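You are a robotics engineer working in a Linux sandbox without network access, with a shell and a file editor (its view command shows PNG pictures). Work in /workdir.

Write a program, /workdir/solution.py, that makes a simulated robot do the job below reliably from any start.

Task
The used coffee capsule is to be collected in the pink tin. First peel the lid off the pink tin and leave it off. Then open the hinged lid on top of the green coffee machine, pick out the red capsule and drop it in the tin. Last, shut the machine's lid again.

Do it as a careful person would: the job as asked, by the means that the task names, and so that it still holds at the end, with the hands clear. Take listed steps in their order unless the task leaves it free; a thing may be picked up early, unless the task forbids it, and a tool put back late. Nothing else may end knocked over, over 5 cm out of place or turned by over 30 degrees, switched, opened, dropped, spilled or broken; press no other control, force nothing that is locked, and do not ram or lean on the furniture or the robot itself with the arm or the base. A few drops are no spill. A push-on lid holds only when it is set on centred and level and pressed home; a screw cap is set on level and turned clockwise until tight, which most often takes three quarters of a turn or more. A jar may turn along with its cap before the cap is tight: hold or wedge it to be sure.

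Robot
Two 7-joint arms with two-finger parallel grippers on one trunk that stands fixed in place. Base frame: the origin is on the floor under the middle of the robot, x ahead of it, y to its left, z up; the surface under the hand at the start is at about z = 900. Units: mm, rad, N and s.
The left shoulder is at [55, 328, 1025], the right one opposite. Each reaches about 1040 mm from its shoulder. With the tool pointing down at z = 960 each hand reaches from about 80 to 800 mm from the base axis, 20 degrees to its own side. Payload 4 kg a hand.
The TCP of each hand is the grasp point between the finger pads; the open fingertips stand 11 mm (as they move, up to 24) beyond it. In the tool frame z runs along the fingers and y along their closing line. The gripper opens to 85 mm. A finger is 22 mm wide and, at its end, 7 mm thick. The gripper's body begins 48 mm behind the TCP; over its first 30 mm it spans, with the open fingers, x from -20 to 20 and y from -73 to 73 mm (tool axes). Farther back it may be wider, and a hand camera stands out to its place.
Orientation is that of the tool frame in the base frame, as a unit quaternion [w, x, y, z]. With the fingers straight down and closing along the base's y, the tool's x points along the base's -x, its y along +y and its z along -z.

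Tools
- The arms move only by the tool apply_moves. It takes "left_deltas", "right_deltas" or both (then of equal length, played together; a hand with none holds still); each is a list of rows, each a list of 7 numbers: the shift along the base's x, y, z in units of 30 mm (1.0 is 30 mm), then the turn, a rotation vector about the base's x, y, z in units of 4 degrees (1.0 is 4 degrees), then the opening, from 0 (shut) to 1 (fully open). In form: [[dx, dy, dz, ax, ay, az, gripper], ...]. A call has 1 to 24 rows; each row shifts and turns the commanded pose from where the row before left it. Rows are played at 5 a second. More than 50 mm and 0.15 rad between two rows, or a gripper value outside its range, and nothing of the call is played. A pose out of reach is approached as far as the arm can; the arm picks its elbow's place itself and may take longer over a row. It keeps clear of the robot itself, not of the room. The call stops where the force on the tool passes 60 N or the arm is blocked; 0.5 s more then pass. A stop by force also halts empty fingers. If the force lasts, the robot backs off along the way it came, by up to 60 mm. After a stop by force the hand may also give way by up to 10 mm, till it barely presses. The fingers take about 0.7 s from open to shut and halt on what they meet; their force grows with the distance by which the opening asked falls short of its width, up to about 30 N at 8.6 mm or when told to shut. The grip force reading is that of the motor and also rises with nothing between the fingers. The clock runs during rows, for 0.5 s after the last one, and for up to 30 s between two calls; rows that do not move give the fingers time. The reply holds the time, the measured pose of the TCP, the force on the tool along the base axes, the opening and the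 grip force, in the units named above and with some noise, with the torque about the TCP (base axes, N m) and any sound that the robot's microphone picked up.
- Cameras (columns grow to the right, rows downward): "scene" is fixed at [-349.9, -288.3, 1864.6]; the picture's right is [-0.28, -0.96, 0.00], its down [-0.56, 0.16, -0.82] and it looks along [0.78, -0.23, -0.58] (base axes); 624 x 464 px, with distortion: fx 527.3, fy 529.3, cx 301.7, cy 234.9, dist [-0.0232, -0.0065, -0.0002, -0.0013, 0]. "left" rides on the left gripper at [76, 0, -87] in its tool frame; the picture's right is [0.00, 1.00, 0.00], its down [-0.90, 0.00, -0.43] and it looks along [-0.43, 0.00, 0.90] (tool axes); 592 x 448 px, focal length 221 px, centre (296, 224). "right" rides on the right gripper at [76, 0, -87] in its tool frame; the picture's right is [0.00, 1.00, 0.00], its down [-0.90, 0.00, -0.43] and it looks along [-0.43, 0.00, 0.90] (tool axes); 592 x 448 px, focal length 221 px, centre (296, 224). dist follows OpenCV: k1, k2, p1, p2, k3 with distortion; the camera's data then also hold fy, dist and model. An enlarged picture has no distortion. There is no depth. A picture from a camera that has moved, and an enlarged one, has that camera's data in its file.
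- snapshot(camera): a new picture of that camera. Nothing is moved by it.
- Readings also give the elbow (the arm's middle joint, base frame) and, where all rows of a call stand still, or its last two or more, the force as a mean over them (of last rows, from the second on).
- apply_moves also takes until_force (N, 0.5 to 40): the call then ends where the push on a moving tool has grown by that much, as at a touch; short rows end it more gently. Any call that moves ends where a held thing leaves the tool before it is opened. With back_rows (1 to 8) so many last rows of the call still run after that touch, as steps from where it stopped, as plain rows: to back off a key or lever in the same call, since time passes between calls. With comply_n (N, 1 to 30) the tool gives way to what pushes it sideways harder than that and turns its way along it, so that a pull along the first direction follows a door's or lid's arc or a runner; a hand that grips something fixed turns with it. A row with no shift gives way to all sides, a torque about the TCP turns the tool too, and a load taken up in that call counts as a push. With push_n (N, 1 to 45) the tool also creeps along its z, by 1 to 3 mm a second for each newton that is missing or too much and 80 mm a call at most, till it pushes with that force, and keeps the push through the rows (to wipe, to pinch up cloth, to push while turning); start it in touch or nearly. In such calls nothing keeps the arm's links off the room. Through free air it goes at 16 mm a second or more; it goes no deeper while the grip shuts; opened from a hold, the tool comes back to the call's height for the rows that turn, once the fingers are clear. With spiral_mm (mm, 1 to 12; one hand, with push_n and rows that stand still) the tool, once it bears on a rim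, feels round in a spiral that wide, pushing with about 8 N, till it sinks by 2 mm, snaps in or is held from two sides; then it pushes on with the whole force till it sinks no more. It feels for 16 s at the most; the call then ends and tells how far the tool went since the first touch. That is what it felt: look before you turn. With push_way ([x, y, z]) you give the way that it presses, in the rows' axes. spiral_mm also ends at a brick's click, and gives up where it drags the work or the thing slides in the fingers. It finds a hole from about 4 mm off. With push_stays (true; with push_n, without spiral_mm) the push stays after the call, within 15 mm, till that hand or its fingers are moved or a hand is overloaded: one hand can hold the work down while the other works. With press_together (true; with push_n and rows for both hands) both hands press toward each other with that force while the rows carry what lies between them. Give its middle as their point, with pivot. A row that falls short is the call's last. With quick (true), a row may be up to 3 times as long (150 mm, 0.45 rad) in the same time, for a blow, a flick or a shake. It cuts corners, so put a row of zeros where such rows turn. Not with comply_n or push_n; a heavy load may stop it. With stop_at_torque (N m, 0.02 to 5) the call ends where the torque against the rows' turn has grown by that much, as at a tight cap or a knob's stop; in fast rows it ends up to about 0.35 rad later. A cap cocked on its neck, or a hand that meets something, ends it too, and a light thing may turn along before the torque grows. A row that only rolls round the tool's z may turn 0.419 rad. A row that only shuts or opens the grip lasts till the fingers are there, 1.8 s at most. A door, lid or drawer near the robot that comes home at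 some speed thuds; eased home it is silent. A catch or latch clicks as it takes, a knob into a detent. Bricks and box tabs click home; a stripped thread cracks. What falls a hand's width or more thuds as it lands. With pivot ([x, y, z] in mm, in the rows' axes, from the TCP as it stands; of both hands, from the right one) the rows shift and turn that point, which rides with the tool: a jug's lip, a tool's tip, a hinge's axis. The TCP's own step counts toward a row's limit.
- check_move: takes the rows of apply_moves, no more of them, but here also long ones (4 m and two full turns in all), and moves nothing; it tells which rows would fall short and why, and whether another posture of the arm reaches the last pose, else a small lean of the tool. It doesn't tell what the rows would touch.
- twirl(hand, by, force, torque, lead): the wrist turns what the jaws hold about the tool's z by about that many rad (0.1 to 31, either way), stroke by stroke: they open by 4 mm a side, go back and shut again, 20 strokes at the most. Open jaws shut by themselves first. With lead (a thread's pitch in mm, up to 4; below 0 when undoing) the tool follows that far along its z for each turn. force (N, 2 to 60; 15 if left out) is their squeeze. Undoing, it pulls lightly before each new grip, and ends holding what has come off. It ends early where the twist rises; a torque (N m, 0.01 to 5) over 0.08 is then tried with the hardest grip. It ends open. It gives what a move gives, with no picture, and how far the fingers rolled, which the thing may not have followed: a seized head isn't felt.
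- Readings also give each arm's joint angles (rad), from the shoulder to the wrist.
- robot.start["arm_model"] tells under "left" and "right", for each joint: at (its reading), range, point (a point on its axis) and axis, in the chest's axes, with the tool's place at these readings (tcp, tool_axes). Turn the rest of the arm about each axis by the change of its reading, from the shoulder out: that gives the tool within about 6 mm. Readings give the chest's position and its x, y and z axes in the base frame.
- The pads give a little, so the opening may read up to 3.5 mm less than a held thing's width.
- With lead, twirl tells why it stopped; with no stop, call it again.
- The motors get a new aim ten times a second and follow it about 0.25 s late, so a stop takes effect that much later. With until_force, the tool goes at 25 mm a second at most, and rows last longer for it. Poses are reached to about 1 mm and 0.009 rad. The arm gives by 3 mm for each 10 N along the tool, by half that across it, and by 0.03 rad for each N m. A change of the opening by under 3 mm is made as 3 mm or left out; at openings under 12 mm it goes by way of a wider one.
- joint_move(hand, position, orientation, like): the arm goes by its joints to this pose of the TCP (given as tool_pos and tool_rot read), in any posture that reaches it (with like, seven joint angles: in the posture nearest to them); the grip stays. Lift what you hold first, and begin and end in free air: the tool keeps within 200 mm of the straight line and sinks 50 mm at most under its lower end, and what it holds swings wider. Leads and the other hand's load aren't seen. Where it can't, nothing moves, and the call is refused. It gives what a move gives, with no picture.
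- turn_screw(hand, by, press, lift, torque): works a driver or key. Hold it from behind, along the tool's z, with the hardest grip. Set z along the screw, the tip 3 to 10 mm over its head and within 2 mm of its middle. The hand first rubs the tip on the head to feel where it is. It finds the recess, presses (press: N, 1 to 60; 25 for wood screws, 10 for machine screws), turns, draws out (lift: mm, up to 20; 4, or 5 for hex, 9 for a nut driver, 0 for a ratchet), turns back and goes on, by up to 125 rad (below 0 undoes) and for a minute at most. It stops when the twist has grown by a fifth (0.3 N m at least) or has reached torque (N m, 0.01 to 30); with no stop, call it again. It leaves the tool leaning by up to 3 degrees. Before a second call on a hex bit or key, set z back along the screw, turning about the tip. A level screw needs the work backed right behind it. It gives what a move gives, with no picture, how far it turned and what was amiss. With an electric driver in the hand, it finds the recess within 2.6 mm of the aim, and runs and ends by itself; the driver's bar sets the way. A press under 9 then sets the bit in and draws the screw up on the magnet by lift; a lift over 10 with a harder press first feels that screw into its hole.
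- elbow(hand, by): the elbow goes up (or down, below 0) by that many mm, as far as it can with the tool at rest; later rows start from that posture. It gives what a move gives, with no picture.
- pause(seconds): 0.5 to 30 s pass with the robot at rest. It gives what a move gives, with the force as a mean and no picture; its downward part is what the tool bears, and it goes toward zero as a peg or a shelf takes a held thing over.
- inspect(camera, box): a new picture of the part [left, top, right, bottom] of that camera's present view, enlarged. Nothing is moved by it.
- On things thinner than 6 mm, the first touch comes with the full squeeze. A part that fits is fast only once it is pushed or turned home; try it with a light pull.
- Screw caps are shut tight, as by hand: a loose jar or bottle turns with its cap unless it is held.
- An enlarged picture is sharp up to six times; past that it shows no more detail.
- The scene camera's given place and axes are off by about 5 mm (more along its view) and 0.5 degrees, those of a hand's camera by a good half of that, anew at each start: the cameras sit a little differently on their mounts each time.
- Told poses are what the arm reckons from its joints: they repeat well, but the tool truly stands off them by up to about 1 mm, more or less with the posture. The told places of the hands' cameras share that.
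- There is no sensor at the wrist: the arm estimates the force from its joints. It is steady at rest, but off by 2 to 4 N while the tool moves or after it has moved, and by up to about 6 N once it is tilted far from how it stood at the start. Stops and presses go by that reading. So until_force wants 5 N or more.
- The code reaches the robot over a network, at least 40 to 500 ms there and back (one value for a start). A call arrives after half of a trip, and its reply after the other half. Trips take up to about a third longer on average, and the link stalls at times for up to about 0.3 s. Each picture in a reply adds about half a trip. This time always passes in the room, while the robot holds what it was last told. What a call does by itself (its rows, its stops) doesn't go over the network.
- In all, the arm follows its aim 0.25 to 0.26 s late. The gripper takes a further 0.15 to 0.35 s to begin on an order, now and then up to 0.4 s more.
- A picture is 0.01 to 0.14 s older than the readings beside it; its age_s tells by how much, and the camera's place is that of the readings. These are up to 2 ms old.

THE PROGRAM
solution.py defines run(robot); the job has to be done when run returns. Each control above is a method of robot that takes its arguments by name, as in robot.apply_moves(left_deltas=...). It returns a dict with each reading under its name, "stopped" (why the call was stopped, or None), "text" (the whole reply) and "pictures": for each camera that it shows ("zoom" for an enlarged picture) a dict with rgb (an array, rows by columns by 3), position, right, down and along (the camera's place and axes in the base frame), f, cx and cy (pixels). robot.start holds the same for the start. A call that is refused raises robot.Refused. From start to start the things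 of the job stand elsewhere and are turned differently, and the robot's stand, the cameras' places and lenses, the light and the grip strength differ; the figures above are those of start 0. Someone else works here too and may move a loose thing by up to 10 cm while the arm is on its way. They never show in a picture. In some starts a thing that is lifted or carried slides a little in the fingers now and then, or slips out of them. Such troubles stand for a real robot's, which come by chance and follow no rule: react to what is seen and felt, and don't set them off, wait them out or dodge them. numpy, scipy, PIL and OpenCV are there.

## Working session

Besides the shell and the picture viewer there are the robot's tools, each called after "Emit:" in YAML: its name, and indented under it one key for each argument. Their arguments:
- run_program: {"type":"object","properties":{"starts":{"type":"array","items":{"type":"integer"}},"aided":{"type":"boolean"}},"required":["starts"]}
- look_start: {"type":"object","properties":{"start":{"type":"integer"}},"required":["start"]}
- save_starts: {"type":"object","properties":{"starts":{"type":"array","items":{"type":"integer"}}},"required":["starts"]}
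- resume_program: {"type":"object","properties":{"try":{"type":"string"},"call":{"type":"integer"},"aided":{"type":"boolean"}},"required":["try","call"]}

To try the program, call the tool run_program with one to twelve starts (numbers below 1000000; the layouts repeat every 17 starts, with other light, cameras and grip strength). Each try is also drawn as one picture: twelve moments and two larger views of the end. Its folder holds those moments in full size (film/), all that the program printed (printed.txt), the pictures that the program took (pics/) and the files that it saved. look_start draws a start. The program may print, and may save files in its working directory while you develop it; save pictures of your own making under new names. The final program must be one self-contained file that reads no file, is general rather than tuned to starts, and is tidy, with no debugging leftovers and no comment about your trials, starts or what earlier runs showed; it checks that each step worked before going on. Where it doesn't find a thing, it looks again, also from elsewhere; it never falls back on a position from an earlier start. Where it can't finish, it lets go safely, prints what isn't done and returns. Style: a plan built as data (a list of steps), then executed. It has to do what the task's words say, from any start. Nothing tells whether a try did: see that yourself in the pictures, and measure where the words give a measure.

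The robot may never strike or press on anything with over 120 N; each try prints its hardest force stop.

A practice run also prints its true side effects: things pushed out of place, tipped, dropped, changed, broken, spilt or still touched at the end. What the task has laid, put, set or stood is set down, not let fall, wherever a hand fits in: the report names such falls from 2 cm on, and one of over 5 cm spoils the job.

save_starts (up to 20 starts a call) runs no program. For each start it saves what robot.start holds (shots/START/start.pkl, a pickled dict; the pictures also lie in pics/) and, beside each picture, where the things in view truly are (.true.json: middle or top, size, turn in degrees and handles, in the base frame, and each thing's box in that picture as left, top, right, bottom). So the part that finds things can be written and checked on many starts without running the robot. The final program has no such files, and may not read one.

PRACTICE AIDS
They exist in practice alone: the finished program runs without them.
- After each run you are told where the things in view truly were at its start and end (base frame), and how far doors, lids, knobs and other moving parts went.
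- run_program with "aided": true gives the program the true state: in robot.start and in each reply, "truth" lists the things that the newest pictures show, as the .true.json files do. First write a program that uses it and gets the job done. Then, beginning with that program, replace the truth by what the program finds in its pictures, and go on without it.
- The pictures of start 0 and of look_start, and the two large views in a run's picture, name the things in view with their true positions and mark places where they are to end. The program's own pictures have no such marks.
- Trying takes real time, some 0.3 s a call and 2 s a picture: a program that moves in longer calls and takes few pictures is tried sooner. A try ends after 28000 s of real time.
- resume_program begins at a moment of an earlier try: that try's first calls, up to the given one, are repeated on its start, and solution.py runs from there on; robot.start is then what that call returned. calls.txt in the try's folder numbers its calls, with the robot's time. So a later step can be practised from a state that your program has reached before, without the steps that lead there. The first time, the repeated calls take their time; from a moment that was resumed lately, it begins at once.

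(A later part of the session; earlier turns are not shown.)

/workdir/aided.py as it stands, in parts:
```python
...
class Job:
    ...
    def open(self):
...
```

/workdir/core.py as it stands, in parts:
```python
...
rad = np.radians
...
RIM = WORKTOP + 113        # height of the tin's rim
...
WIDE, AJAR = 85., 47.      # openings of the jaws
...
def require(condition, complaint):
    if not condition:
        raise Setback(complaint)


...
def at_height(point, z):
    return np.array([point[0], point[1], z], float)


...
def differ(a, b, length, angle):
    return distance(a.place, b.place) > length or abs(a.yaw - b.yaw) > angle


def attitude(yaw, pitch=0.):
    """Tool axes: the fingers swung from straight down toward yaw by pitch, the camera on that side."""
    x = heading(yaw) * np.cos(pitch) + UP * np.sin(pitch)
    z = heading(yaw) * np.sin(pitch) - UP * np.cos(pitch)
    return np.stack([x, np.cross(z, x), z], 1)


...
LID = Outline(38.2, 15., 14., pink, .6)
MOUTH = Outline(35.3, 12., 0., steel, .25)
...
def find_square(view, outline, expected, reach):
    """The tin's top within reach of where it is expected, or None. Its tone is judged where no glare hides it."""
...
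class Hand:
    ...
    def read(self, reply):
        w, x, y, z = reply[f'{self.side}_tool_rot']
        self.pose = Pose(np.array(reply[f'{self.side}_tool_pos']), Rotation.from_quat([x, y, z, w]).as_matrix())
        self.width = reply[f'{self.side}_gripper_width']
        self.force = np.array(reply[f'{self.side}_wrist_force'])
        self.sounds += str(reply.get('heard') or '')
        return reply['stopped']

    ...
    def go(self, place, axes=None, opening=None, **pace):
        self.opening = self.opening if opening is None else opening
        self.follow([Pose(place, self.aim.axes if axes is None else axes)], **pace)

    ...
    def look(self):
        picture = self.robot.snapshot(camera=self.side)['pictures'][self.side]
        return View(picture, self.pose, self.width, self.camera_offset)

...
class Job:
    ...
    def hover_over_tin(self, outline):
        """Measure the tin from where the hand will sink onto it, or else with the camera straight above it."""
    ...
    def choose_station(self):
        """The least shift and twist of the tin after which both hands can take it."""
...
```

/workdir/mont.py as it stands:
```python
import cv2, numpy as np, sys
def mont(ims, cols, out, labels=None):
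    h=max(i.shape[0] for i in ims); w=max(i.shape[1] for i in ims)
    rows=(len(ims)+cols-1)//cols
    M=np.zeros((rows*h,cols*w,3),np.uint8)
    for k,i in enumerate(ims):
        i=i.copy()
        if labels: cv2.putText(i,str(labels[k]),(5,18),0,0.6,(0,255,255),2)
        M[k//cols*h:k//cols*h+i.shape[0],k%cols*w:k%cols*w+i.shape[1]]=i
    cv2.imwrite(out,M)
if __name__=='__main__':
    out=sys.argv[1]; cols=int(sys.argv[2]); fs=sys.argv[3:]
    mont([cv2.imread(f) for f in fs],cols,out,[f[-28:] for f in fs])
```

```bash
cd /workdir && sed -n 420,1100p core.py
```

```text
    state = max(fits, key=lambda fit: fit[0])[1] if fits else None
    return state if fits and shows_machine(view, state) else None


# ----------------------------------------------------------------------------------------- the hands

class Hand:
    """One arm with its jaws and its camera."""

    def __init__(self, robot, side):
        self.robot, self.side = robot, side
        self.shoulder = np.add(robot.start['arm_model'][side]['point'][1], robot.start['chest position'])
        self.opening, self.load, self.sounds, self.camera_offset = WIDE, None, '', np.zeros(3)
        self.read(robot.start)
        self.aim = self.pose

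    def read(self, reply):
        w, x, y, z = reply[f'{self.side}_tool_rot']
        self.pose = Pose(np.array(reply[f'{self.side}_tool_pos']), Rotation.from_quat([x, y, z, w]).as_matrix())
        self.width = reply[f'{self.side}_gripper_width']
        self.force = np.array(reply[f'{self.side}_wrist_force'])
        self.sounds += str(reply.get('heard') or '')
        return reply['stopped']

    def play(self, poses, step, turn, **options):
        """Run through the poses in straight lines, by so many mm and rad a row. Returns why it stopped early."""
        rows = []
        for pose in poses:
            shift, spin = pose.place - self.aim.place, Rotation.from_matrix(pose.axes @ self.aim.axes.T).as_rotvec()
            count = int(max(np.linalg.norm(shift) / step, np.linalg.norm(spin) / turn)) + 1
            row = [*(shift / 30 / count), *(np.degrees(spin) / 4 / count), self.opening / WIDE]
            rows += [[float(value) for value in row]] * count
            self.aim = pose
        for first in range(0, len(rows), 24):
            stopped = self.read(self.robot.apply_moves(**{f'{self.side}_deltas': rows[first:first + 24]}, **options))
            if stopped:
                self.aim = self.pose
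                return stopped
        return None

    def follow(self, poses, step=30, turn=.1):
        stopped = self.play(poses, step, turn)
        require(not stopped, stopped)
        if np.linalg.norm(self.pose.place - self.aim.place) > 15:
            self.aim = self.pose
            raise Setback(f'the {self.side} hand fell short of its aim')

    def go(self, place, axes=None, opening=None, **pace):
        self.opening = self.opening if opening is None else opening
        self.follow([Pose(place, self.aim.axes if axes is None else axes)], **pace)

    def shift(self, vector, **pace):
        self.go(self.aim.place + vector, **pace)

    def to_height(self, z, **pace):
        self.go(at_height(self.aim.place, z), **pace)

    def press_to(self, place, force, step):
        """Go straight to a place, or until the push grows by that force. Returns whether it was stopped."""
        start, axes = self.aim
        line = place - start
        stopped = self.play([Pose(place, axes)], step, .1, until_force=force)
        if stopped:
            self.aim = Pose(start + line * ((self.pose.place - start) @ line) / max(line @ line, 1e-6), axes)
        return bool(stopped)

    def feel_to(self, place, force=8, step=5):
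        """Go to a place or until a touch holds the hand back for good. Returns the distance left."""
        for attempt in range(3):
            before = self.pose.place
            if not self.press_to(place, force, step) or (attempt and np.linalg.norm(self.pose.place - before) < 1.5):
                break
        return np.linalg.norm(self.pose.place - place)

    def lower_to(self, z, step=4):
        return self.feel_to(at_height(self.aim.place, z), 6, step)

    def swing(self, place, axes, posture):
        x, y, z, w = Rotation.from_matrix(axes).as_quat().tolist()
        stopped = self.read(self.robot.joint_move(hand=self.side, position=place.tolist(), orientation=[w, x, y, z],
                                                  like=[float(angle) for angle in posture]))
        self.aim = self.pose if stopped else Pose(place, axes)
        require(not stopped, stopped)

    def around(self, turn, radius, z):
        """A place by its bearing and distance from the shoulder."""
        return at_height(self.shoulder + radius * heading(turn), z)

    def draw_in(self):
        """Bring an upright hand near the shoulder, where it is free to rise."""
        if distance(self.aim.place, self.shoulder) > 320 and self.aim.axes[2, 2] < -.7:
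            self.go(self.around(bearing(self.aim.place - self.shoulder), 290, self.aim.place[2]))

    def lookout(self, turn, pitch=rad(20)):
        """A pose in free air near the shoulder, with a wide view of the worktop."""
        return Pose(self.around(turn, 310, WORKTOP + 290), attitude(turn, pitch))

    def settle(self, turn):
        """Swing to a lookout, with all joints far from their limits."""
        self.swing(*self.lookout(turn), [turn if self.side == 'right' else -turn, -.3, 0, 1.7, 0, 1.4, 0])

    def grip(self, thing):
        self.load, self.opening = thing, 0
        for _ in range(2):
            if not self.play([self.aim], 1, 1):
                break
        require(self.holds(thing), f'the {self.side} jaws read {self.width} mm on the {thing}')

    def holds(self, thing):
        low, high = WIDTHS[thing]
        return self.load == thing and low < self.width < high

    def release(self, by=24):
        self.load = None
        self.go(self.aim.place, opening=min(WIDE, self.width + by))

    def look(self):
        picture = self.robot.snapshot(camera=self.side)['pictures'][self.side]
        return View(picture, self.pose, self.width, self.camera_offset)

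    def calibrate(self, views):
        """Correct the camera's place by views taken with open jaws, and return them corrected."""
        self.camera_offset = self.camera_offset + camera_offset(views)
        return [View(view.picture, view.pose, view.width, self.camera_offset) for view in views]


# ------------------------------------------------------------------------------------------- the job

class Job:
    """What is known of the room, and the steps of the plan. A step that did not work raises Setback."""

    def __init__(self, robot):
        self.left, self.right = Hand(robot, 'left'), Hand(robot, 'right')
        self.machine = None
        self.worktop, self.sweeps = None, 0
        self.tin = None            # where the tin stands
        self.home = None           # where it stood when it was first taken
        self.lidded = True
        self.grip_side = 0.        # from the tin's yaw to the heading of the hands that hold it
        self.station = None        # where the tin is to stand while its lid is peeled
        self.bad_stations = []
        self.left_way_out = []     # poses that lead the left hand back from the tin
        self.tin_glow = 0.         # how red the bottom of the empty tin looks
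        self.capsule = None        # its middle, with the tool axes in which to grip it
        self.in_hand = None        # its middle in the axes of the hand that holds it
        self.search_views = []
        self.collected = False

    # Looking around

    def find_machine(self):
        hand = self.right
        hand.draw_in()
        for turn in rad([-45, 10, -100, 60]):
            hand.swing(hand.around(turn, 430, WORKTOP + 310), attitude(turn, rad(60)), [turn, -.2, 0, 2, 0, .3, 0])
            self.machine = spot_machine(hand.look())
            if self.machine is not None:
                return
        raise Setback('no green machine is in view')

    def sweep(self):
        """Views of the worktop around the right shoulder; each sweep stands and reaches a little differently."""
        hand, views = self.right, []
        wider = self.sweeps % 4 * 12
        self.sweeps += 1
        hand.draw_in()
        for turn in rad(np.arange(-110 - wider / 2, 16 + 2 * wider, 25)):
            hand.go(*hand.lookout(turn, rad(20 + wider / 3)), None if hand.load else WIDE, step=40, turn=.13)
            views.append(hand.look())
        return views

    def can_look_at(self, place):
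        knob = on_machine(KNOB, self.machine)
        return 150 < distance(place, self.right.shoulder) < 650 and distance(place, knob) > 130

    def find_tin(self):
        views = self.right.calibrate(self.sweep())
        for place in likely_tops(views, LID, self.right.shoulder):
            if self.can_look_at(place) and self.sight_tin(Square(place, 0.), [LID]):
                self.worktop = Worktop(views, self.right.shoulder, place)
                return
        raise Setback('no pink tin is in view')

    def sight_tin(self, guess, outlines):
        """Look for the tin from above a guessed place. Returns the view if it was found."""
        hand = self.right
        turn = bearing(guess.place - hand.shoulder)
        hand.go(at_height(guess.place - 45 * heading(turn), RIM + 62), attitude(turn, rad(20)),
                None if hand.load else WIDE, step=25)
        view = hand.look()
        for outline in outlines:
            if found := find_square(view, outline, guess, 150):
                self.tin, self.lidded = found, outline is LID
                return view
        return None

    def tin_guesses(self, outlines):
        """Where to look: where the tin was left, around that place, and wherever a new sweep suggests."""
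        place, yaw = self.tin
        yield self.tin
        for k in range(4):
            yield Square(place + 80 * heading(bearing(self.right.shoulder - place) + k * np.pi / 2), yaw)
        views = self.sweep()
        for outline in outlines:
            yield from (Square(top, yaw) for top in likely_tops(views, outline, self.right.shoulder))

    def locate_tin(self, outlines=(LID, MOUTH)):
        """See where the tin stands now, and return the view. Where someone else has put it, it is to stay."""
        last = self.tin
        for guess in self.tin_guesses(outlines):
            view = self.can_look_at(guess.place) and self.sight_tin(guess, outlines)
            if view and distance(self.tin.place, last.place) > 15:
                view = self.can_look_at(self.tin.place) and self.sight_tin(self.tin, outlines)
            if view:
                if self.home and distance(self.tin.place, last.place) > 40:
                    self.home = self.tin
                return view
        self.tin = last
        raise Setback('the tin is not in view')

    def hover_over_tin(self, outline):
        """Measure the tin from where the hand will sink onto it, or else with the camera straight above it."""
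        axes = attitude(self.tin.yaw + self.grip_side)
        for back in (0, 60):
            self.right.go(at_height(self.tin.place - back * axes[:, 0], RIM + 23), axes, WIDE)
            if found := find_square(self.right.look(), outline, self.tin, 25):
                self.tin, self.lidded = found, outline is LID
                return
        raise Setback('the tin is not under the hand as expected')

    # Peeling the tin

    def left_can_hold(self, place, turn):
        """Whether the left arm can lie toward the tin along this heading, clear of the right arm and the machine."""
        left, right = self.left.shoulder, self.right.shoulder
        for wrist in (place - 300 * heading(turn), place - 400 * heading(turn)):
            if not (wrist[0] > right[0] + 100 and 350 < distance(wrist, left) < 675
                    and abs(wrap(turn - bearing(wrist - left))) < rad(75)
                    and min(gap(right, left, wrist), gap(right, wrist, place)) > 150
                    and gap(on_machine([120, 0, 0], self.machine), wrist, place) > 170):
                return False
        return not any(distance(place, bad) < 40 and abs(wrap(turn - bad_turn)) < rad(20)
                       for bad, bad_turn in self.bad_stations)

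    def choose_station(self):
        """The least shift and twist of the tin after which both hands can take it."""
        start, options = self.tin.place, []
        room = min(55, self.worktop.clearance(start)[0] - 3)
        for place in [start] + self.worktop.free_places(72):
            way_is_clear = self.worktop.clearance(np.linspace(start, place)).min() > room
            if way_is_clear and 190 < distance(place, self.right.shoulder) < 620:
                options += [(distance(place, start) + 1.5 * abs(twist), place, rad(twist))
                            for twist in range(-45, 46, 15)]
        for _, place, twist in sorted(options, key=lambda option: option[0]):
            for side in np.arange(4) * np.pi / 2:
                if self.left_can_hold(place, self.tin.yaw + twist + side):
                    self.station, self.grip_side = Square(place, self.tin.yaw + twist), side
                    return
        raise Setback('there is no place where both hands can hold the tin')

    def grip_tin(self, thing, z):
        """Straddle the tin from above. The jaws barely clear the lid, so a finger that lands on it is moved aside."""
        hand, axes = self.right, attitude(self.tin.yaw + self.grip_side)
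        for aside in (0, 2.5, -2.5):
            hand.go(at_height(self.tin.place + aside * axes[:, 1], RIM + 23), axes)
            if hand.lower_to(z) < 3:
                hand.grip(thing)
                self.tin = Square(at_height(hand.aim.place, WORKTOP), self.tin.yaw)
                return
            hand.to_height(RIM + 23)
        raise Setback('the fingers land on top of the tin')

    def carry_tin(self, target):
        """Move the held tin just clear of the worktop and set it down."""
        hand, z = self.right, self.right.aim.place[2]
        try:
            hand.shift(UP * 7, step=3)
            hand.go(at_height(target.place, z + 7), attitude(target.yaw + self.grip_side), step=15, turn=.06)
            hand.lower_to(z if self.lidded else z - 3)
        finally:
            twist = wrap(bearing(hand.aim.axes[:, 0]) - self.grip_side - self.tin.yaw)
            self.tin = Square(at_height(hand.aim.place, WORKTOP), self.tin.yaw + twist)
        require(hand.holds(hand.load), 'the tin has slipped')

    def take_tin(self):
        self.choose_station()
        self.hover_over_tin(LID)
        self.grip_tin('lid', RIM)
        self.home = self.home or self.tin
        if differ(self.tin, self.station, 8, rad(7)):
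            self.carry_tin(self.station)

    def hold_tin(self):
        hand, turn = self.left, self.tin.yaw + self.grip_side
        axes = attitude(turn, rad(68))
        grip = at_height(self.tin.place - 15 * heading(turn), WORKTOP + 45)
        far, near = grip - 110 * axes[:, 2] + UP * 30, grip - 65 * axes[:, 2]
        self.bad_stations.append((self.tin.place, turn))
        hand.swing(far, axes, [-bearing(grip - hand.shoulder), .8, 0, 1.5, 0, -.4, 0])
        self.left_way_out = [Pose(near, axes), Pose(far, axes)]
        hand.go(near, opening=WIDE)
        require(hand.feel_to(grip, step=6) < 4, 'the left hand met something on its way to the tin')
        hand.grip('tin')
        self.bad_stations.pop()

    def peel_lid(self):
        """Lever one side of the lid up about the opposite edge, then lift it off."""
< truncated lines 308-356 >
...()
        self.right.to_height(HOVER, step=8)

    def tin_redness(self):
        view = self.locate_tin([MOUTH])
        return red_patch(view, at_height(self.tin.place, WORKTOP + 15), 24)[0]

    def see_tin_ready(self):
        self.tin_glow = self.tin_redness()

    # Working the machine

    def facing_machine(self, pitch):
        return attitude(self.machine[2] + np.pi, rad(pitch))

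    def at_knob(self, angle, back=7):
        """The hand's pose on the knob, or farther back, with the flap at this angle."""
        axes = self.facing_machine(80)
        return Pose(on_flap(KNOB, [*self.machine[:3], angle]) - back * axes[:, 2], axes)

    def approach_machine(self):
        """Come before the machine by the joints, in a posture that has room for all the work on it."""
        hand = self.right
        place, axes = on_machine([260, 0, 320], self.machine), self.facing_machine(68)
        turn = bearing(place - hand.shoulder)
        side = np.sign(wrap(turn - bearing(axes[:, 2])))
        hand.draw_in()
        hand.go(*hand.lookout(turn), WIDE)
        hand.swing(place, axes, [turn, .3, -.6 * side, 1.7, 1.4 * side, 1.2, -1.8 * side])

    def measure_machine(self):
        """The shut machine is measured from two sides. Of the open one, only clear changes are taken over."""
        hand, known = self.right, self.machine
        self.approach_machine()
        high = hand.look()
        fits = [fit_machine([high], np.array([*known[:3], angle]), (16, 8, 4), True)
                for angle in (0, rad(45), FLAP_OPEN)]
        seen = max(fits, key=lambda fit: fit[0])[1]
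        require(shows_machine(high, seen), 'the machine is not in view')
        angle = known[3] if abs(seen[3] - known[3]) < rad(20) else seen[3]
        moved = distance(on_machine(SEAT, seen), on_machine(SEAT, known)) > 20
        self.machine = np.array([*(seen if moved or angle < rad(20) else known)[:3], angle])
        if angle < rad(20):
            hand.go(*self.at_knob(angle, 60))
            self.machine = fit_machine([high, hand.look()], self.machine, (8, 4, 2, 1, .5, .25))[1]

    def swing_flap(self, target):
        """Take the knob and lead it along its arc."""
        hand, start = self.right, self.machine[3]
        hand.go(*self.at_knob(start, 60), AJAR)
        hand.go(*self.at_knob(start, 30), step=15)
        require(hand.feel_to(self.at_knob(start).place) < 5, 'the hand met something before the knob')
        hand.grip('knob')
        angles = np.linspace(start, target, int(abs(target - start) / rad(4)) + 2)
        try:
            hand.follow([self.at_knob(angle) for angle in angles[1:]])
        finally:
            arm, shut = hand.pose.place + 7 * hand.pose.axes[:, 2] - on_machine(HINGE, self.machine), KNOB - HINGE
            self.machine[3] = np.arctan2(arm[2], arm @ heading(self.machine[2])) - np.arctan2(shut[2], shut[0])
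        require(hand.holds('knob'), 'the knob has slipped')

    def leave_knob(self):
        self.right.release()
        self.right.shift(-70 * self.right.aim.axes[:, 2], step=15)

    def open_machine(self):
        self.swing_flap(FLAP_OPEN)
        self.leave_knob()

    def shut_machine(self):
        hand = self.right
        self.swing_flap(rad(8))
        hand.sounds = ''
        for force in (8, 20):
            if 'click' not in hand.sounds:
                hand.press_to(self.at_knob(rad(-4)).place, force, 2.5)
        self.leave_knob()
        angle = fit_machine([hand.look()], self.machine.copy(), (8, 4, 2, 1, .5), True)[1][3]
        self.machine[3] = 0 if angle < rad(7 if 'click' in hand.sounds else 3) else angle
        require(self.machine[3] == 0, "the machine's lid is still ajar")

    # Moving the capsule

    def sight_capsule(self, place, axes, opening, reach):
        """Look for the capsule from where the hand would start toward it."""
        self.right.go(place + UP * 17 - 105 * axes[:, 2], axes, opening)
        redness, middle = red_patch(self.right.look(), place, reach)
        self.capsule = Pose(middle, axes) if redness > .5 else None

    def look_in_seat(self):
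        """The jaws stay narrower than the ring around the seat, so that they come down on top of it."""
        seat = on_machine(SEAT, self.machine)
        self.search_views = []
        self.right.go(on_machine([190, 0, 300], self.machine), self.facing_machine(80), AJAR)
        self.sight_capsule(seat, self.facing_machine(84), AJAR, 14)
        if self.capsule and distance(self.capsule.place, seat) < 7:
            self.capsule = Pose(seat, self.capsule.axes)

    def grasp_axes(self, middle):
        """The tool axes that reach a loose capsule with the most room to the machine, the tin and other things."""
        shoulder = self.right.shoulder
        hull = np.vstack([*gripper_parts(60), lattice((55, 100), (-25, 25), (-70, -110)),
                          lattice((-45, 45), (-45, 45), (-120, -180, -240, -310))])
        swept = np.vstack([hull - [0, 0, back] for back in (12, 55, 105)])

        def crowding(option):
            turn, pitch = option
            axes = attitude(bearing(middle - shoulder) + turn, pitch)
            points = middle + UP * 10 + swept @ axes.T
            machine = room_to_machine(points, self.machine)
            tin = np.maximum(distance(points, self.tin.place) - 50, points[:, 2] - RIM)
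            others = np.maximum(self.worktop.clearance(points), points[:, 2] - WORKTOP - 90) + 99 * (machine < 50)
            room = np.minimum(np.minimum(machine, tin), others + 6)
            out_of_reach = not 280 < np.linalg.norm(middle - 322 * axes[:, 2] - shoulder) < 715
            return (np.maximum(12 - room, 0) ** 2).sum() + 20 * abs(pitch) + 5 * abs(turn) + 1e6 * out_of_reach

        turn, pitch = min(itertools.product(rad(np.arange(-90, 91, 15)), rad([0, -25, 25, 45, 68])), key=crowding)
        return attitude(bearing(middle - shoulder) + turn, pitch)

    def search(self, views):
        """Look through the views so far for the capsule: on top of the machine, on its cup stand, on the worktop."""
        self.search_views += views
        floor = self.worktop.grid + UP * 15
        grids = [level_grid(on_machine([100, 0, 0], self.machine), 120, 3, WORKTOP + z) for z in (187, 55)]
        allowed = [(np.abs(room_to_machine(grid, self.machine) - 12) < 5)
                   & (room_to_machine(grid - UP * 18, self.machine) < 0) for grid in grids]
        allowed.append((room_to_machine(floor, self.machine) > 5) & ~self.worktop.red_things
                       & (distance(floor, self.tin.place) > 45) & (distance(floor, self.right.shoulder) > 150))
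        heats = [red_spots(self.search_views, grid) * mask for grid, mask in zip([*grids, floor], allowed)]
        places = np.vstack([grid.reshape(-1, 3) for grid in [*grids, floor]])
        for middle in peaks(np.concatenate([heat.ravel() for heat in heats]), places, .25, 40):
            axes = self.facing_machine(84) if middle[2] > RIM else self.grasp_axes(middle)
            self.right.go(self.above_capsule(middle, axes), axes)
            self.sight_capsule(middle, axes, AJAR + 10, 25)
            if self.capsule:
                return
            self.right.go(self.above_capsule(middle, axes))

    def above_capsule(self, middle, axes):
        """Over the start of the way to the capsule, high enough to pass over the tin."""
        start = middle + UP * 17 - 105 * axes[:, 2]
        return at_height(start, max(start[2], HOVER + 40 * (1 + axes[2, 2])))

    def search_by_machine(self):
        views = []
        for aside in (0, 110, -110):
            axes = attitude(self.machine[2] + np.pi + aside / 300, rad(55))
            self.right.go(on_machine([280, aside, 290], self.machine), axes, WIDE)
            views.append(self.right.look())
        self.search(views)

    def look_in_tin(self):
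        self.collected = self.tin_redness() > min(.7, self.tin_glow + .3)

    def search_worktop(self):
        self.search(self.sweep())
        require(self.capsule, 'the capsule is not in view')

    def pick_capsule(self):
        """Reach over the capsule, sink till the fingers touch what it rests on, and grip just above that."""
        hand, (middle, axes) = self.right, self.capsule
        place = middle - 7 * at_height(axes[:, 2], 0)
        require(hand.feel_to(place + UP * 17, step=12) < 10, 'the hand met something before the capsule')
        hand.lower_to(place[2] + 3, step=2)
        hand.to_height(hand.pose.place[2] + .3 - 5 * axes[2, 2])
        hand.grip('capsule')
        self.in_hand = (middle - hand.aim.place) @ axes
        hand.shift(UP * 25, step=4)
        hand.shift(-100 * axes[:, 2], step=15)
        hand.to_height(max(hand.aim.place[2], self.above_capsule(middle, axes)[2]), step=15)
        require(hand.holds('capsule'), 'the capsule has slipped')

    def carry_capsule(self):
        hand = self.right
        axes = attitude(bearing(self.tin.place - hand.shoulder), rad(20))
        hand.go(at_height(self.tin.place - axes @ self.in_hand, RIM + 62), axes, step=25)

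    def aim_capsule(self):
        """The hand hides part of the tin from here; in doubt it draws back for a full view."""
        place, yaw = self.tin
        contrast, seen = refine_square(self.right.look(), MOUTH, np.array([*place[:2], yaw, 0]))
        if contrast < .6 or distance(seen, place) > 7:
            self.see_tin_ready()
            self.carry_capsule()

    def drop_capsule(self):
        """The fingers stay above the rim: opened in the tin's mouth, they would wedge there."""
        require(self.right.lower_to(RIM + 29, step=6) < 8, 'the hand met something over the tin')
        self.right.release()

    def see_capsule_in_tin(self):
        self.look_in_tin()
        require(self.collected, 'the capsule is not in the tin')

    def draw_back(self):
        self.right.go(on_machine([260, 0, 280], self.machine), self.facing_machine(68))

    # Letting go

    def back_off(self):
        """Free the right hand; a tin or lid is set down first, the capsule is kept."""
        hand = self.right
        if hand.holds('lid') or hand.holds('tin'):
            hand.lower_to(WORKTOP + 10, step=5)
        if hand.load and not hand.holds('capsule'):
            hand.release()
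        if hand.aim.axes[2, 2] > -.8:
            hand.shift(UP * 25 * hand.holds('capsule'), step=6)
            hand.shift(-90 * hand.aim.axes[:, 2], step=15)
        hand.to_height(max(hand.aim.place[2], HOVER), step=10)

    def retire(self):
        hand = self.right
        turn = bearing(hand.aim.place - hand.shoulder)
        with suppress(Setback):
            hand.draw_in()
            hand.go(*hand.lookout(turn))
        hand.settle(turn)

    def put_capsule_down(self):
        if self.right.holds('capsule'):
            self.lay_aside()

    def undone(self):
        faults = [('the lid is still on the tin', self.lidded),
                  ('the tin is not back in its place', self.home and self.is_displaced()),
                  ('the capsule is not in the tin', not self.collected),
                  ("the machine's lid is not shut", self.machine is not None and self.machine[3] > 0)]
        return [fault for fault, found in faults if found]


# ------------------------------------------------------------------------------------------ the plan

# After a setback the plan goes on at the step named in redo. A step is left out unless its when() is true.
Step = namedtuple('Step', 'name action redo when', defaults=[lambda: True])
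TRIES = 5


def make_plan(job):
    def lidded():
        return job.lidded

    def flap_down():
        return job.machine[3] < FLAP_OPEN - rad(12)

    def uncollected():
        return not job.collected

    def unheld():
        return not job.collected and not job.right.holds('capsule')

    def lost():
        return unheld() and not job.capsule

    find_machine, find_tin, look_at_tin = 'find the coffee machine', 'find the tin', 'look at the tin'
    measure, review = 'measure the machine', 'look at the open machine'
    return [
        Step(find_machine, job.find_machine, find_machine),
        Step(find_tin, job.find_tin, find_tin),
        Step(look_at_tin, job.locate_tin, look_at_tin),
        Step('take the tin to where both hands reach it', job.take_tin, look_at_tin, lidded),
        Step('hold the tin with the left hand', job.hold_tin, look_at_tin, lidded),
        Step('peel the lid off the tin', job.peel_lid, look_at_tin, lidded),
        Step('lay the lid aside', job.lay_aside, look_at_tin, lidded),
        Step('see that the tin is open', lambda: job.hover_over_tin(MOUTH), look_at_tin),
        Step('take the tin over', lambda: job.grip_tin('tin', RIM - 7), look_at_tin, job.is_displaced),
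        Step('draw the left hand back', job.withdraw_left, look_at_tin),
        Step('put the tin back', job.put_tin_back, look_at_tin, job.is_displaced),
        Step('see that the tin stands open', job.see_tin_ready, look_at_tin),
        Step(measure, job.measure_machine, measure, unheld),
        Step("open the machine's lid", job.open_machine, measure, flap_down),
        Step('find the capsule', job.look_in_seat, measure, unheld),
        Step('search by the machine', job.search_by_machine, measure, lost),
        Step('search the tin', job.look_in_tin, measure, lost),
        Step('search the worktop', job.search_worktop, measure, lost),
        Step('pick the capsule', job.pick_capsule, measure, unheld),
        Step('carry the capsule to the tin', job.carry_capsule, measure, uncollected),
        Step('see that the tin is beneath it', job.aim_capsule, measure, uncollected),
        Step('drop the capsule in the tin', job.drop_capsule, measure, uncollected),
        Step('see that the capsule is in the tin', job.see_capsule_in_tin, measure, uncollected),
        Step(review, job.measure_machine, review),
        Step("shut the machine's lid", job.shut_machine, review),
        Step('draw the right hand back', job.draw_back, 'draw the right hand back'),
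    ]


def run(robot):
    job = Job(robot)
    plan = make_plan(job)
    names = [step.name for step in plan]
    troubles = (Setback, robot.Refused)
    setbacks, at = Counter(), 0
    while at < len(plan):
        step = plan[at]
        try:
            if step.when():
                step.action()
            at += 1
        except troubles as trouble:
            print(f'Could not {step.name}: {trouble}')
            setbacks[at] += 1
            giving_up = setbacks[at] == TRIES
            for let_go in [job.back_off, job.withdraw_left, job.retire] + [job.put_capsule_down] * giving_up:
                with suppress(*troubles):
                    let_go()
            if giving_up:
                print('Not done:', '; '.join(job.undone() or [step.name]))
                return
            at = names.index(step.redo)
    print("Done: the capsule is in the open tin and the machine's lid is shut.")
```

```bash
cd /workdir && sed -n 724,778p core.py; cat t22.py; cat shim.py; ls runs | tail -5; ls runs/033* | head -40
```

```text
    def peel_lid(self):
        """Lever one side of the lid up about the opposite edge, then lift it off."""
        hand = self.right
        place, axes = hand.aim
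        edge = at_height(place, RIM) - 40 * axes[:, 1]
        tilt = rotation(-axes[:, 0] * rad(5))
        hand.go(edge + tilt @ (place - edge), tilt @ axes, turn=.015)
        hand.go(at_height(place, HOVER), axes, step=4)
        require(hand.holds('lid') and abs(hand.force[2]) < 12, 'the lid has not come off')

    def resting_places(self):
        """Free places near the tin and the robot, off the left arm's line and off the tin's way home; best first."""
        tin, shoulder = self.tin.place, self.right.shoulder
        arm = tin - 400 * heading(self.tin.yaw + self.grip_side)
        places = np.array([place for place in self.worktop.free_places(62)
                           if gap(place, tin, arm) > 165 and gap(place, tin, self.home.place) > 150
                           and 220 < distance(place, shoulder) < 620
                           and distance(place, on_machine(KNOB, self.machine)) > 180])
        require(len(places), 'there is no free place on the worktop')
        cost = (distance(places, tin) + np.maximum(distance(places, shoulder) - 450, 0)
                - 3 * np.minimum(self.worktop.clearance(places), 95))
        return peaks(-cost, places, -np.inf, 80)

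    def lay_aside(self):
        """Set what the right hand holds down on the bare worktop."""
        hand = self.right
        for place in self.resting_places():
            hand.go(at_height(place, HOVER), attitude(bearing(hand.aim.axes[:, 0])), step=20)
            hand.to_height(WORKTOP + 90, step=20)
            if hand.lower_to(WORKTOP + 10, step=5) < 30:
                hand.release()
                hand.shift(UP * 40, step=8)
                hand.to_height(HOVER)
                return
            hand.to_height(HOVER, step=20)
        raise Setback('something is in the way wherever the hand comes down')

    def is_displaced(self):
        return differ(self.tin, self.home, 25, rad(18))

    def withdraw_left(self):
        hand = self.left
        if self.left_way_out:
            hand.release()
            hand.follow(self.left_way_out, step=12)
            self.left_way_out = []
            hand.settle(rad(-10))

    def put_tin_back(self):
        self.carry_tin(self.home)
        self.right.release()
        self.right.to_height(HOVER, step=8)

    def tin_redness(self):
import pickle,numpy as np,cv2,sys,importlib
from multiprocessing import Pool
from core import *
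import core_031 as old
S=pickle.load(open('tins.pkl','rb'))
def one(k):
    s=S[k]; v=View(s['pic'],Pose(*s['pose']),s['width'],s['offset']); r=[]
    reach=25 if s['fn'].startswith('hover') else 150
    for fs,(a,b) in ((old.find_square,(old.LID,old.MOUTH)),(find_square,(LID,MOUTH))):
        f=fs(v,a if s['on'] else b,Square(s['c']+[2,-2,0],s['yaw']),reach)
        r+=[np.nan]*3 if f is None else [(f.place-s['c'])@v.pose.axes[:,0],(f.place-s['c'])@v.pose.axes[:,1],np.degrees(f.yaw-s['yaw'])]
    r.append(find_square(v,MOUTH if s['on'] else LID,Square(s['c'],s['yaw']),reach) is not None)
    return r
with Pool(2) as p: R=np.array(p.map(one,range(len(S))),float)
np.set_printoptions(precision=1,suppress=True,linewidth=200)
for on in (True,False):
  for fn in ('hover_over_tin','sight_tin'):
    m=np.array([s['on']==on and s['fn']==fn for s in S]); print(on,fn,m.sum(),'miss',np.isnan(R[m][:,[0,3]]).sum(0),'other outline found',R[m,6].sum()); print(np.nanpercentile(np.abs(R[m,:6]),[50,95,100],axis=0))
for k,s in enumerate(S):
    if s['on'] and s['fn'][0]=='h' and (not abs(R[k,4])<2 or '4005' in s['f']): print(s['f'][5:-9],s['i'],R[k])
    if R[k,6]: print('other',s['f'][5:-9],s['i'],s['on'],s['fn'])


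# ======== DEV SHIM
import pickle as _pk, time as _tm, traceback as _tb, builtins as _bi, sys as _sys
_L = open('log.txt', 'w'); _D = []; _T = {}; _S = {'step': '', 'clock': 0}
def _note(*a): _L.write(' '.join(map(str, a)) + '\n'); _L.flush()
def print(*a): _note('PRINT', *a); _bi.print(round(_S['clock']), *[str(x)[:260] for x in a])
_read, _look, _plan, _run = Hand.read, Hand.look, make_plan, run
def _truth(reply):
    for t in reply.get('truth', []) or []: _T[t['name']] = t
def _r(self, reply):
    s = _read(self, reply); _truth(reply); _S['clock'] = reply['clock']; _S['n'] = _S.get('n', -2) + 1
    _note(' ', _S['n'], self.side[0], reply['clock'], self.pose[0], 'F', self.force, 'w', self.width, 'q', np.array(reply[self.side + '_joint angles']), 'el', np.array(reply[self.side + '_elbow']).round(), (s or '')[:150], reply.get('heard') or '')
    return s
def _l(self):
    reply = self.robot.snapshot(camera=self.side); _truth(reply); _S['n'] += 1
    pic = reply['pictures'][self.side]
    _D.append(dict(tag=_S['step'], fn=_sys._getframe(1).f_code.co_name, pic=pic, pose=tuple(self.pose), width=self.width, offset=self.camera_offset, truth=dict(_T)))
    _note('  look', len(_D) - 1, _D[-1]['fn'], [(k, _T[k]['centre'], _T[k].get('yaw', _T[k].get('now')), _T[k].get('tilt')) for k in ('tea tin', 'lid', ' coffee capsule', 'capsule lid') if k in _T])
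    return View(pic, self.pose, self.width, self.camera_offset)
Hand.read, Hand.look = _r, _l
def make_plan(job):
    def wrapped(step):
        def act():
            _S['step'] = step.name; _note('STEP', step.name); t = _tm.process_time()
            try: _hook(job, step.name); return step.action()
            finally: _note('  cpu %.1f' % (_tm.process_time() - t), 'tin', job.tin and (job.tin.place[:2], round(np.degrees(job.tin.yaw), 1)), 'side', round(np.degrees(job.grip_side)), 'machine', job.machine is not None and (job.machine[:2], np.degrees(job.machine[2:])), 'glow', round(float(job.tin_glow), 2))
        return step._replace(action=act)
    return [wrapped(s) for s in _plan(job)]
def _hook(job, name): pass
def run(robot):
    np.set_printoptions(precision=1, suppress=True, linewidth=250)
    try: _run(robot)
    finally: _pk.dump(_D, open('data.pkl', 'wb'))
032_start52311
032_start661203
032_start77777
032_start900123
033_start4005
calls.txt
data.pkl
film
film.png
log.txt
pics
printed.txt
solution.py
```

```bash
cd /workdir && python - <<'EOF'
s=open('core.py').read()
old=s[s.index("    def hover_over_tin(self, outline):"):s.index("    # Peeling the tin")]
new='''    def hover_over_tin(self, outline, back=0):
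        """The tin as it is seen from where the hand will sink onto it, or from so far back; or None."""
        axes = attitude(self.tin.yaw + self.grip_side)
        self.right.go(at_height(self.tin.place - back * axes[:, 0], RIM + 23), axes, WIDE)
        return find_square(self.right.look(), outline, self.tin, 25)

    def measure_lid(self):
        """Glare can hide the lid's edges; in doubt the camera looks again from straight above it."""
        found = self.hover_over_tin(LID)
        if not found or differ(found, self.tin, 5, rad(4)):
            found = self.hover_over_tin(LID, back=60)
        require(found, 'the tin is not under the hand as expected')
        self.tin = found

    def see_tin_open(self):
        found = self.hover_over_tin(MOUTH)
        require(found, 'the open tin is not under the hand')
        self.tin, self.lidded = found, False

'''
s=s.replace(old,new)
s=s.replace("""        self.choose_station()
        self.hover_over_tin(LID)
""","""        self.choose_station()
        self.measure_lid()
""")
s=s.replace("lambda: job.hover_over_tin(MOUTH)","job.see_tin_open")
open('core.py','w').write(s)
EOF
grep -n "hover_over_tin\|see_tin_open\|measure_lid" core.py; cat core.py shim.py > solution.py; python -c "import solution"; python ver.py 032; cat ver.py
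```

```text
640:    def hover_over_tin(self, outline, back=0):
646:    def measure_lid(self):
648:        found = self.hover_over_tin(LID)
650:            found = self.hover_over_tin(LID, back=60)
654:    def see_tin_open(self):
655:        found = self.hover_over_tin(MOUTH)
715:        self.measure_lid()
1048:        Step('see that the tin is open', job.see_tin_open, look_at_tin),
import glob,sys,cv2
from mont import mont
ims=[];lb=[]
for r in sorted(glob.glob(f'/workdir/runs/{sys.argv[1]}_start*')):
    p=sorted(glob.glob(r+'/pics/*_right.png'))
    im=cv2.imread(p[-3])[90:360,150:450]
    ims.append(((im/255.)**.7*255).astype('uint8')); lb.append(r.split('/')[-1])
mont(ims,4,'m.png',lb)
```

Emit:
run_program:
  starts: [4005,129,146,163]

```text
start 4005: the program ran to its end; ended at 199 s after 90 calls; force stops 0; side effects: none; picture: runs/034_start4005/film.png
truly, at the start (base frame, mm): tea tin middle [396.0, -420.0, 956.0], turned 54.0 degrees; capsule lid middle [777.0, -532.0, 1113.0], turned to -0.0 degrees (shut 0.0, open 95.0); lid middle [396.0, -420.0, 1007.0], turned 54.0 degrees; waste knob middle [518.0, 229.0, 908.0], turned to -0.0 degrees (shut 0.0, open 70.0); teacup middle [253.0, -677.0, 931.0], turned -154.0 degrees
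truly, at the end (base frame, mm): tea tin middle [396.0, -419.0, 956.0], turned 69.0 degrees; capsule lid middle [777.0, -532.0, 1113.0], turned to -0.0 degrees (shut 0.0, open 95.0); cup stand middle [739.0, -492.0, 920.0], turned -137.0 degrees; kitchen roll middle [917.0, -437.0, 1040.0], turned -90.0 degrees; waste knob middle [518.0, 229.0, 908.0], turned to -0.0 degrees (shut 0.0, open 70.0); large cup button middle [854.0, -633.0, 1130.0], slid to -0.0 (shut 0.0, open 2.0); small cup button middle [872.0, -616.0, 1130.0], slid to -0.0 (shut 0.0, open 2.0); coffee machine middle [835.0, -595.0, 1014.0], turned -137.0 degrees; small white pot middle [761.0, -562.0, 1445.0], turned -90.0 degrees; charger cord middle [964.0, -504.0, 1079.0]; slatted wooden block middle [953.0, -283.0, 1031.0], turned -91.0 degrees; sweetener box middle [816.0, -559.0, 1451.0], turned -165.0 degrees; kitchen roll holder middle [917.0, -437.0, 1064.0], turned -104.0 degrees; small cream jug middle [868.0, -540.0, 1455.0], turned -118.0 degrees; ristretto coffee capsule middle [816.0, -559.0, 1482.0], turned -90.0 degrees; frother lid middle [739.0, -770.0, 1080.0], turned -152.0 degrees
truly, parts that move: capsule lid turns from 0 (shut) to 95 (open) degrees: -0 at the start, -0 to 95 on the way, -0 at the end; waste knob turns from 0 (shut) to 70 (open) degrees: -0 at the start, -0 to -0 on the way, -0 at the end; frother button slides from 0 (shut) to 2 (open) mm: -0 at the start, -0 to -0 on the way, -0 at the end; large cup button slides from 0 (shut) to 2 (open) mm: -0 at the start, -0 to -0 on the way, -0 at the end; small cup button slides from 0 (shut) to 2 (open) mm: -0 at the start, -0 to -0 on the way, -0 at the end
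199 Done: the capsule is in the open tin and the machine's lid is shut.

start 129: the program ran to its end; ended at 176 s after 88 calls; force stops 0; side effects: none; picture: runs/034_start129/film.png
truly, at the start (base frame, mm): tea tin middle [396.0, -420.0, 956.0], turned 54.0 degrees; capsule lid middle [777.0, -532.0, 1113.0], turned to -0.0 degrees (shut 0.0, open 95.0); lid middle [396.0, -420.0, 1007.0], turned 54.0 degrees; waste knob middle [518.0, 229.0, 908.0], turned to -0.0 degrees (shut 0.0, open 70.0); teacup middle [253.0, -677.0, 931.0], turned -154.0 degrees
truly, at the end (base frame, mm): tea tin middle [395.0, -419.0, 956.0], turned 70.0 degrees; capsule lid middle [777.0, -532.0, 1113.0], turned to -0.0 degrees (shut 0.0, open 95.0); cup stand middle [739.0, -492.0, 920.0], turned -137.0 degrees; kitchen roll middle [917.0, -437.0, 1040.0], turned -90.0 degrees; waste knob middle [518.0, 229.0, 908.0], turned to -0.0 degrees (shut 0.0, open 70.0); large cup button middle [854.0, -633.0, 1130.0], slid to -0.0 (shut 0.0, open 2.0); small cup button middle [872.0, -616.0, 1130.0], slid to -0.0 (shut 0.0, open 2.0); coffee machine middle [835.0, -595.0, 1014.0], turned -137.0 degrees; small white pot middle [761.0, -562.0, 1445.0], turned -90.0 degrees; charger cord middle [964.0, -504.0, 1079.0]; slatted wooden block middle [953.0, -283.0, 1031.0], turned -91.0 degrees; sweetener box middle [816.0, -559.0, 1451.0], turned -165.0 degrees; honey jar middle [713.0, -615.0, 1471.0], turned -145.0 degrees; kitchen roll holder middle [917.0, -437.0, 1064.0], turned -104.0 degrees; small cream jug middle [868.0, -540.0, 1455.0], turned -118.0 degrees; ristretto coffee capsule middle [816.0, -559.0, 1482.0], turned -90.0 degrees
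truly, parts that move: capsule lid turns from 0 (shut) to 95 (open) degrees: -0 at the start, -0 to 95 on the way, -0 at the end; waste knob turns from 0 (shut) to 70 (open) degrees: -0 at the start, -0 to -0 on the way, -0 at the end; frother button slides from 0 (shut) to 2 (open) mm: -0 at the start, -0 to -0 on the way, -0 at the end; large cup button slides from 0 (shut) to 2 (open) mm: -0 at the start, -0 to -0 on the way, -0 at the end; small cup button slides from 0 (shut) to 2 (open) mm: -0 at the start, -0 to -0 on the way, -0 at the end
176 Done: the capsule is in the open tin and the machine's lid is shut.

start 146: the program ran to its end; ended at 188 s after 91 calls; force stops 0; side effects: none; picture: runs/034_start146/film.png
truly, at the start (base frame, mm): tea tin middle [396.0, -420.0, 956.0], turned 54.0 degrees; capsule lid middle [777.0, -532.0, 1113.0], turned to -0.0 degrees (shut 0.0, open 95.0); lid middle [396.0, -420.0, 1007.0], turned 54.0 degrees; waste knob middle [518.0, 229.0, 908.0], turned to -0.0 degrees (shut 0.0, open 70.0); teacup middle [253.0, -677.0, 931.0], turned -154.0 degrees
truly, at the end (base frame, mm): tea tin middle [398.0, -417.0, 956.0], turned 69.0 degrees; capsule lid middle [777.0, -532.0, 1113.0], turned to -0.0 degrees (shut 0.0, open 95.0); cup stand middle [739.0, -492.0, 920.0], turned -137.0 degrees; kitchen roll middle [917.0, -437.0, 1040.0], turned -90.0 degrees; waste knob middle [518.0, 229.0, 908.0], turned to -0.0 degrees (shut 0.0, open 70.0); large cup button middle [854.0, -633.0, 1130.0], slid to -0.0 (shut 0.0, open 2.0); small cup button middle [872.0, -616.0, 1130.0], slid to -0.0 (shut 0.0, open 2.0); coffee machine middle [835.0, -595.0, 1014.0], turned -137.0 degrees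; small white pot middle [761.0, -562.0, 1445.0], turned -90.0 degrees; charger cord middle [964.0, -504.0, 1079.0]; slatted wooden block middle [953.0, -283.0, 1031.0], turned -91.0 degrees; sweetener box middle [816.0, -559.0, 1451.0], turned -165.0 degrees; honey jar middle [713.0, -615.0, 1471.0], turned -145.0 degrees; kitchen roll holder middle [917.0, -437.0, 1064.0], turned -104.0 degrees; small cream jug middle [868.0, -540.0, 1455.0], turned -118.0 degrees; ristretto coffee capsule middle [816.0, -559.0, 1482.0], turned -90.0 degrees
truly, parts that move: capsule lid turns from 0 (shut) to 95 (open) degrees: -0 at the start, -0 to 95 on the way, -0 at the end; waste knob turns from 0 (shut) to 70 (open) degrees: -0 at the start, -0 to -0 on the way, -0 at the end; frother button slides from 0 (shut) to 2 (open) mm: -0 at the start, -0 to -0 on the way, -0 at the end; small cup button slides from 0 (shut) to 2 (open) mm: -0 at the start, -0 to -0 on the way, -0 at the end; large cup button slides from 0 (shut) to 2 (open) mm: -0 at the start, -0 to -0 on the way, -0 at the end
188 Done: the capsule is in the open tin and the machine's lid is shut.

start 163: the program ran to its end; ended at 179 s after 89 calls; force stops 0; side effects: none; picture: runs/034_start163/film.png
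truly, at the start (base frame, mm): tea tin middle [396.0, -420.0, 956.0], turned 54.0 degrees; capsule lid middle [777.0, -532.0, 1113.0], turned to -0.0 degrees (shut 0.0, open 95.0); lid middle [396.0, -420.0, 1007.0], turned 54.0 degrees; waste knob middle [518.0, 229.0, 908.0], turned to -0.0 degrees (shut 0.0, open 70.0); teacup middle [253.0, -677.0, 931.0], turned -154.0 degrees
truly, at the end (base frame, mm): tea tin middle [396.0, -418.0, 956.0], turned 69.0 degrees; capsule lid middle [777.0, -532.0, 1113.0], turned to -0.0 degrees (shut 0.0, open 95.0); cup stand middle [739.0, -492.0, 920.0], turned -137.0 degrees; kitchen roll middle [917.0, -437.0, 1040.0], turned -90.0 degrees; waste knob middle [518.0, 229.0, 908.0], turned to -0.0 degrees (shut 0.0, open 70.0); small cup button middle [872.0, -616.0, 1130.0], slid to -0.0 (shut 0.0, open 2.0); large cup button middle [854.0, -633.0, 1130.0], slid to -0.0 (shut 0.0, open 2.0); coffee machine middle [835.0, -595.0, 1014.0], turned -137.0 degrees; small white pot middle [761.0, -562.0, 1445.0], turned -90.0 degrees; charger cord middle [964.0, -504.0, 1079.0]; slatted wooden block middle [953.0, -283.0, 1031.0], turned -91.0 degrees; sweetener box middle [816.0, -559.0, 1451.0], turned -165.0 degrees; honey jar middle [713.0, -615.0, 1471.0], turned -145.0 degrees; kitchen roll holder middle [917.0, -437.0, 1064.0], turned -104.0 degrees; small cream jug middle [868.0, -540.0, 1455.0], turned -118.0 degrees; ristretto coffee capsule middle [816.0, -559.0, 1482.0], turned -90.0 degrees
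truly, parts that move: capsule lid turns from 0 (shut) to 95 (open) degrees: -0 at the start, -0 to 94.6 on the way, -0 at the end; waste knob turns from 0 (shut) to 70 (open) degrees: -0 at the start, -0 to -0 on the way, -0 at the end; frother button slides from 0 (shut) to 2 (open) mm: -0 at the start, -0 to -0 on the way, -0 at the end; large cup button slides from 0 (shut) to 2 (open) mm: -0 at the start, -0 to -0 on the way, -0 at the end; small cup button slides from 0 (shut) to 2 (open) mm: -0 at the start, -0 to -0 on the way, -0 at the end
179 Done: the capsule is in the open tin and the machine's lid is shut.
```

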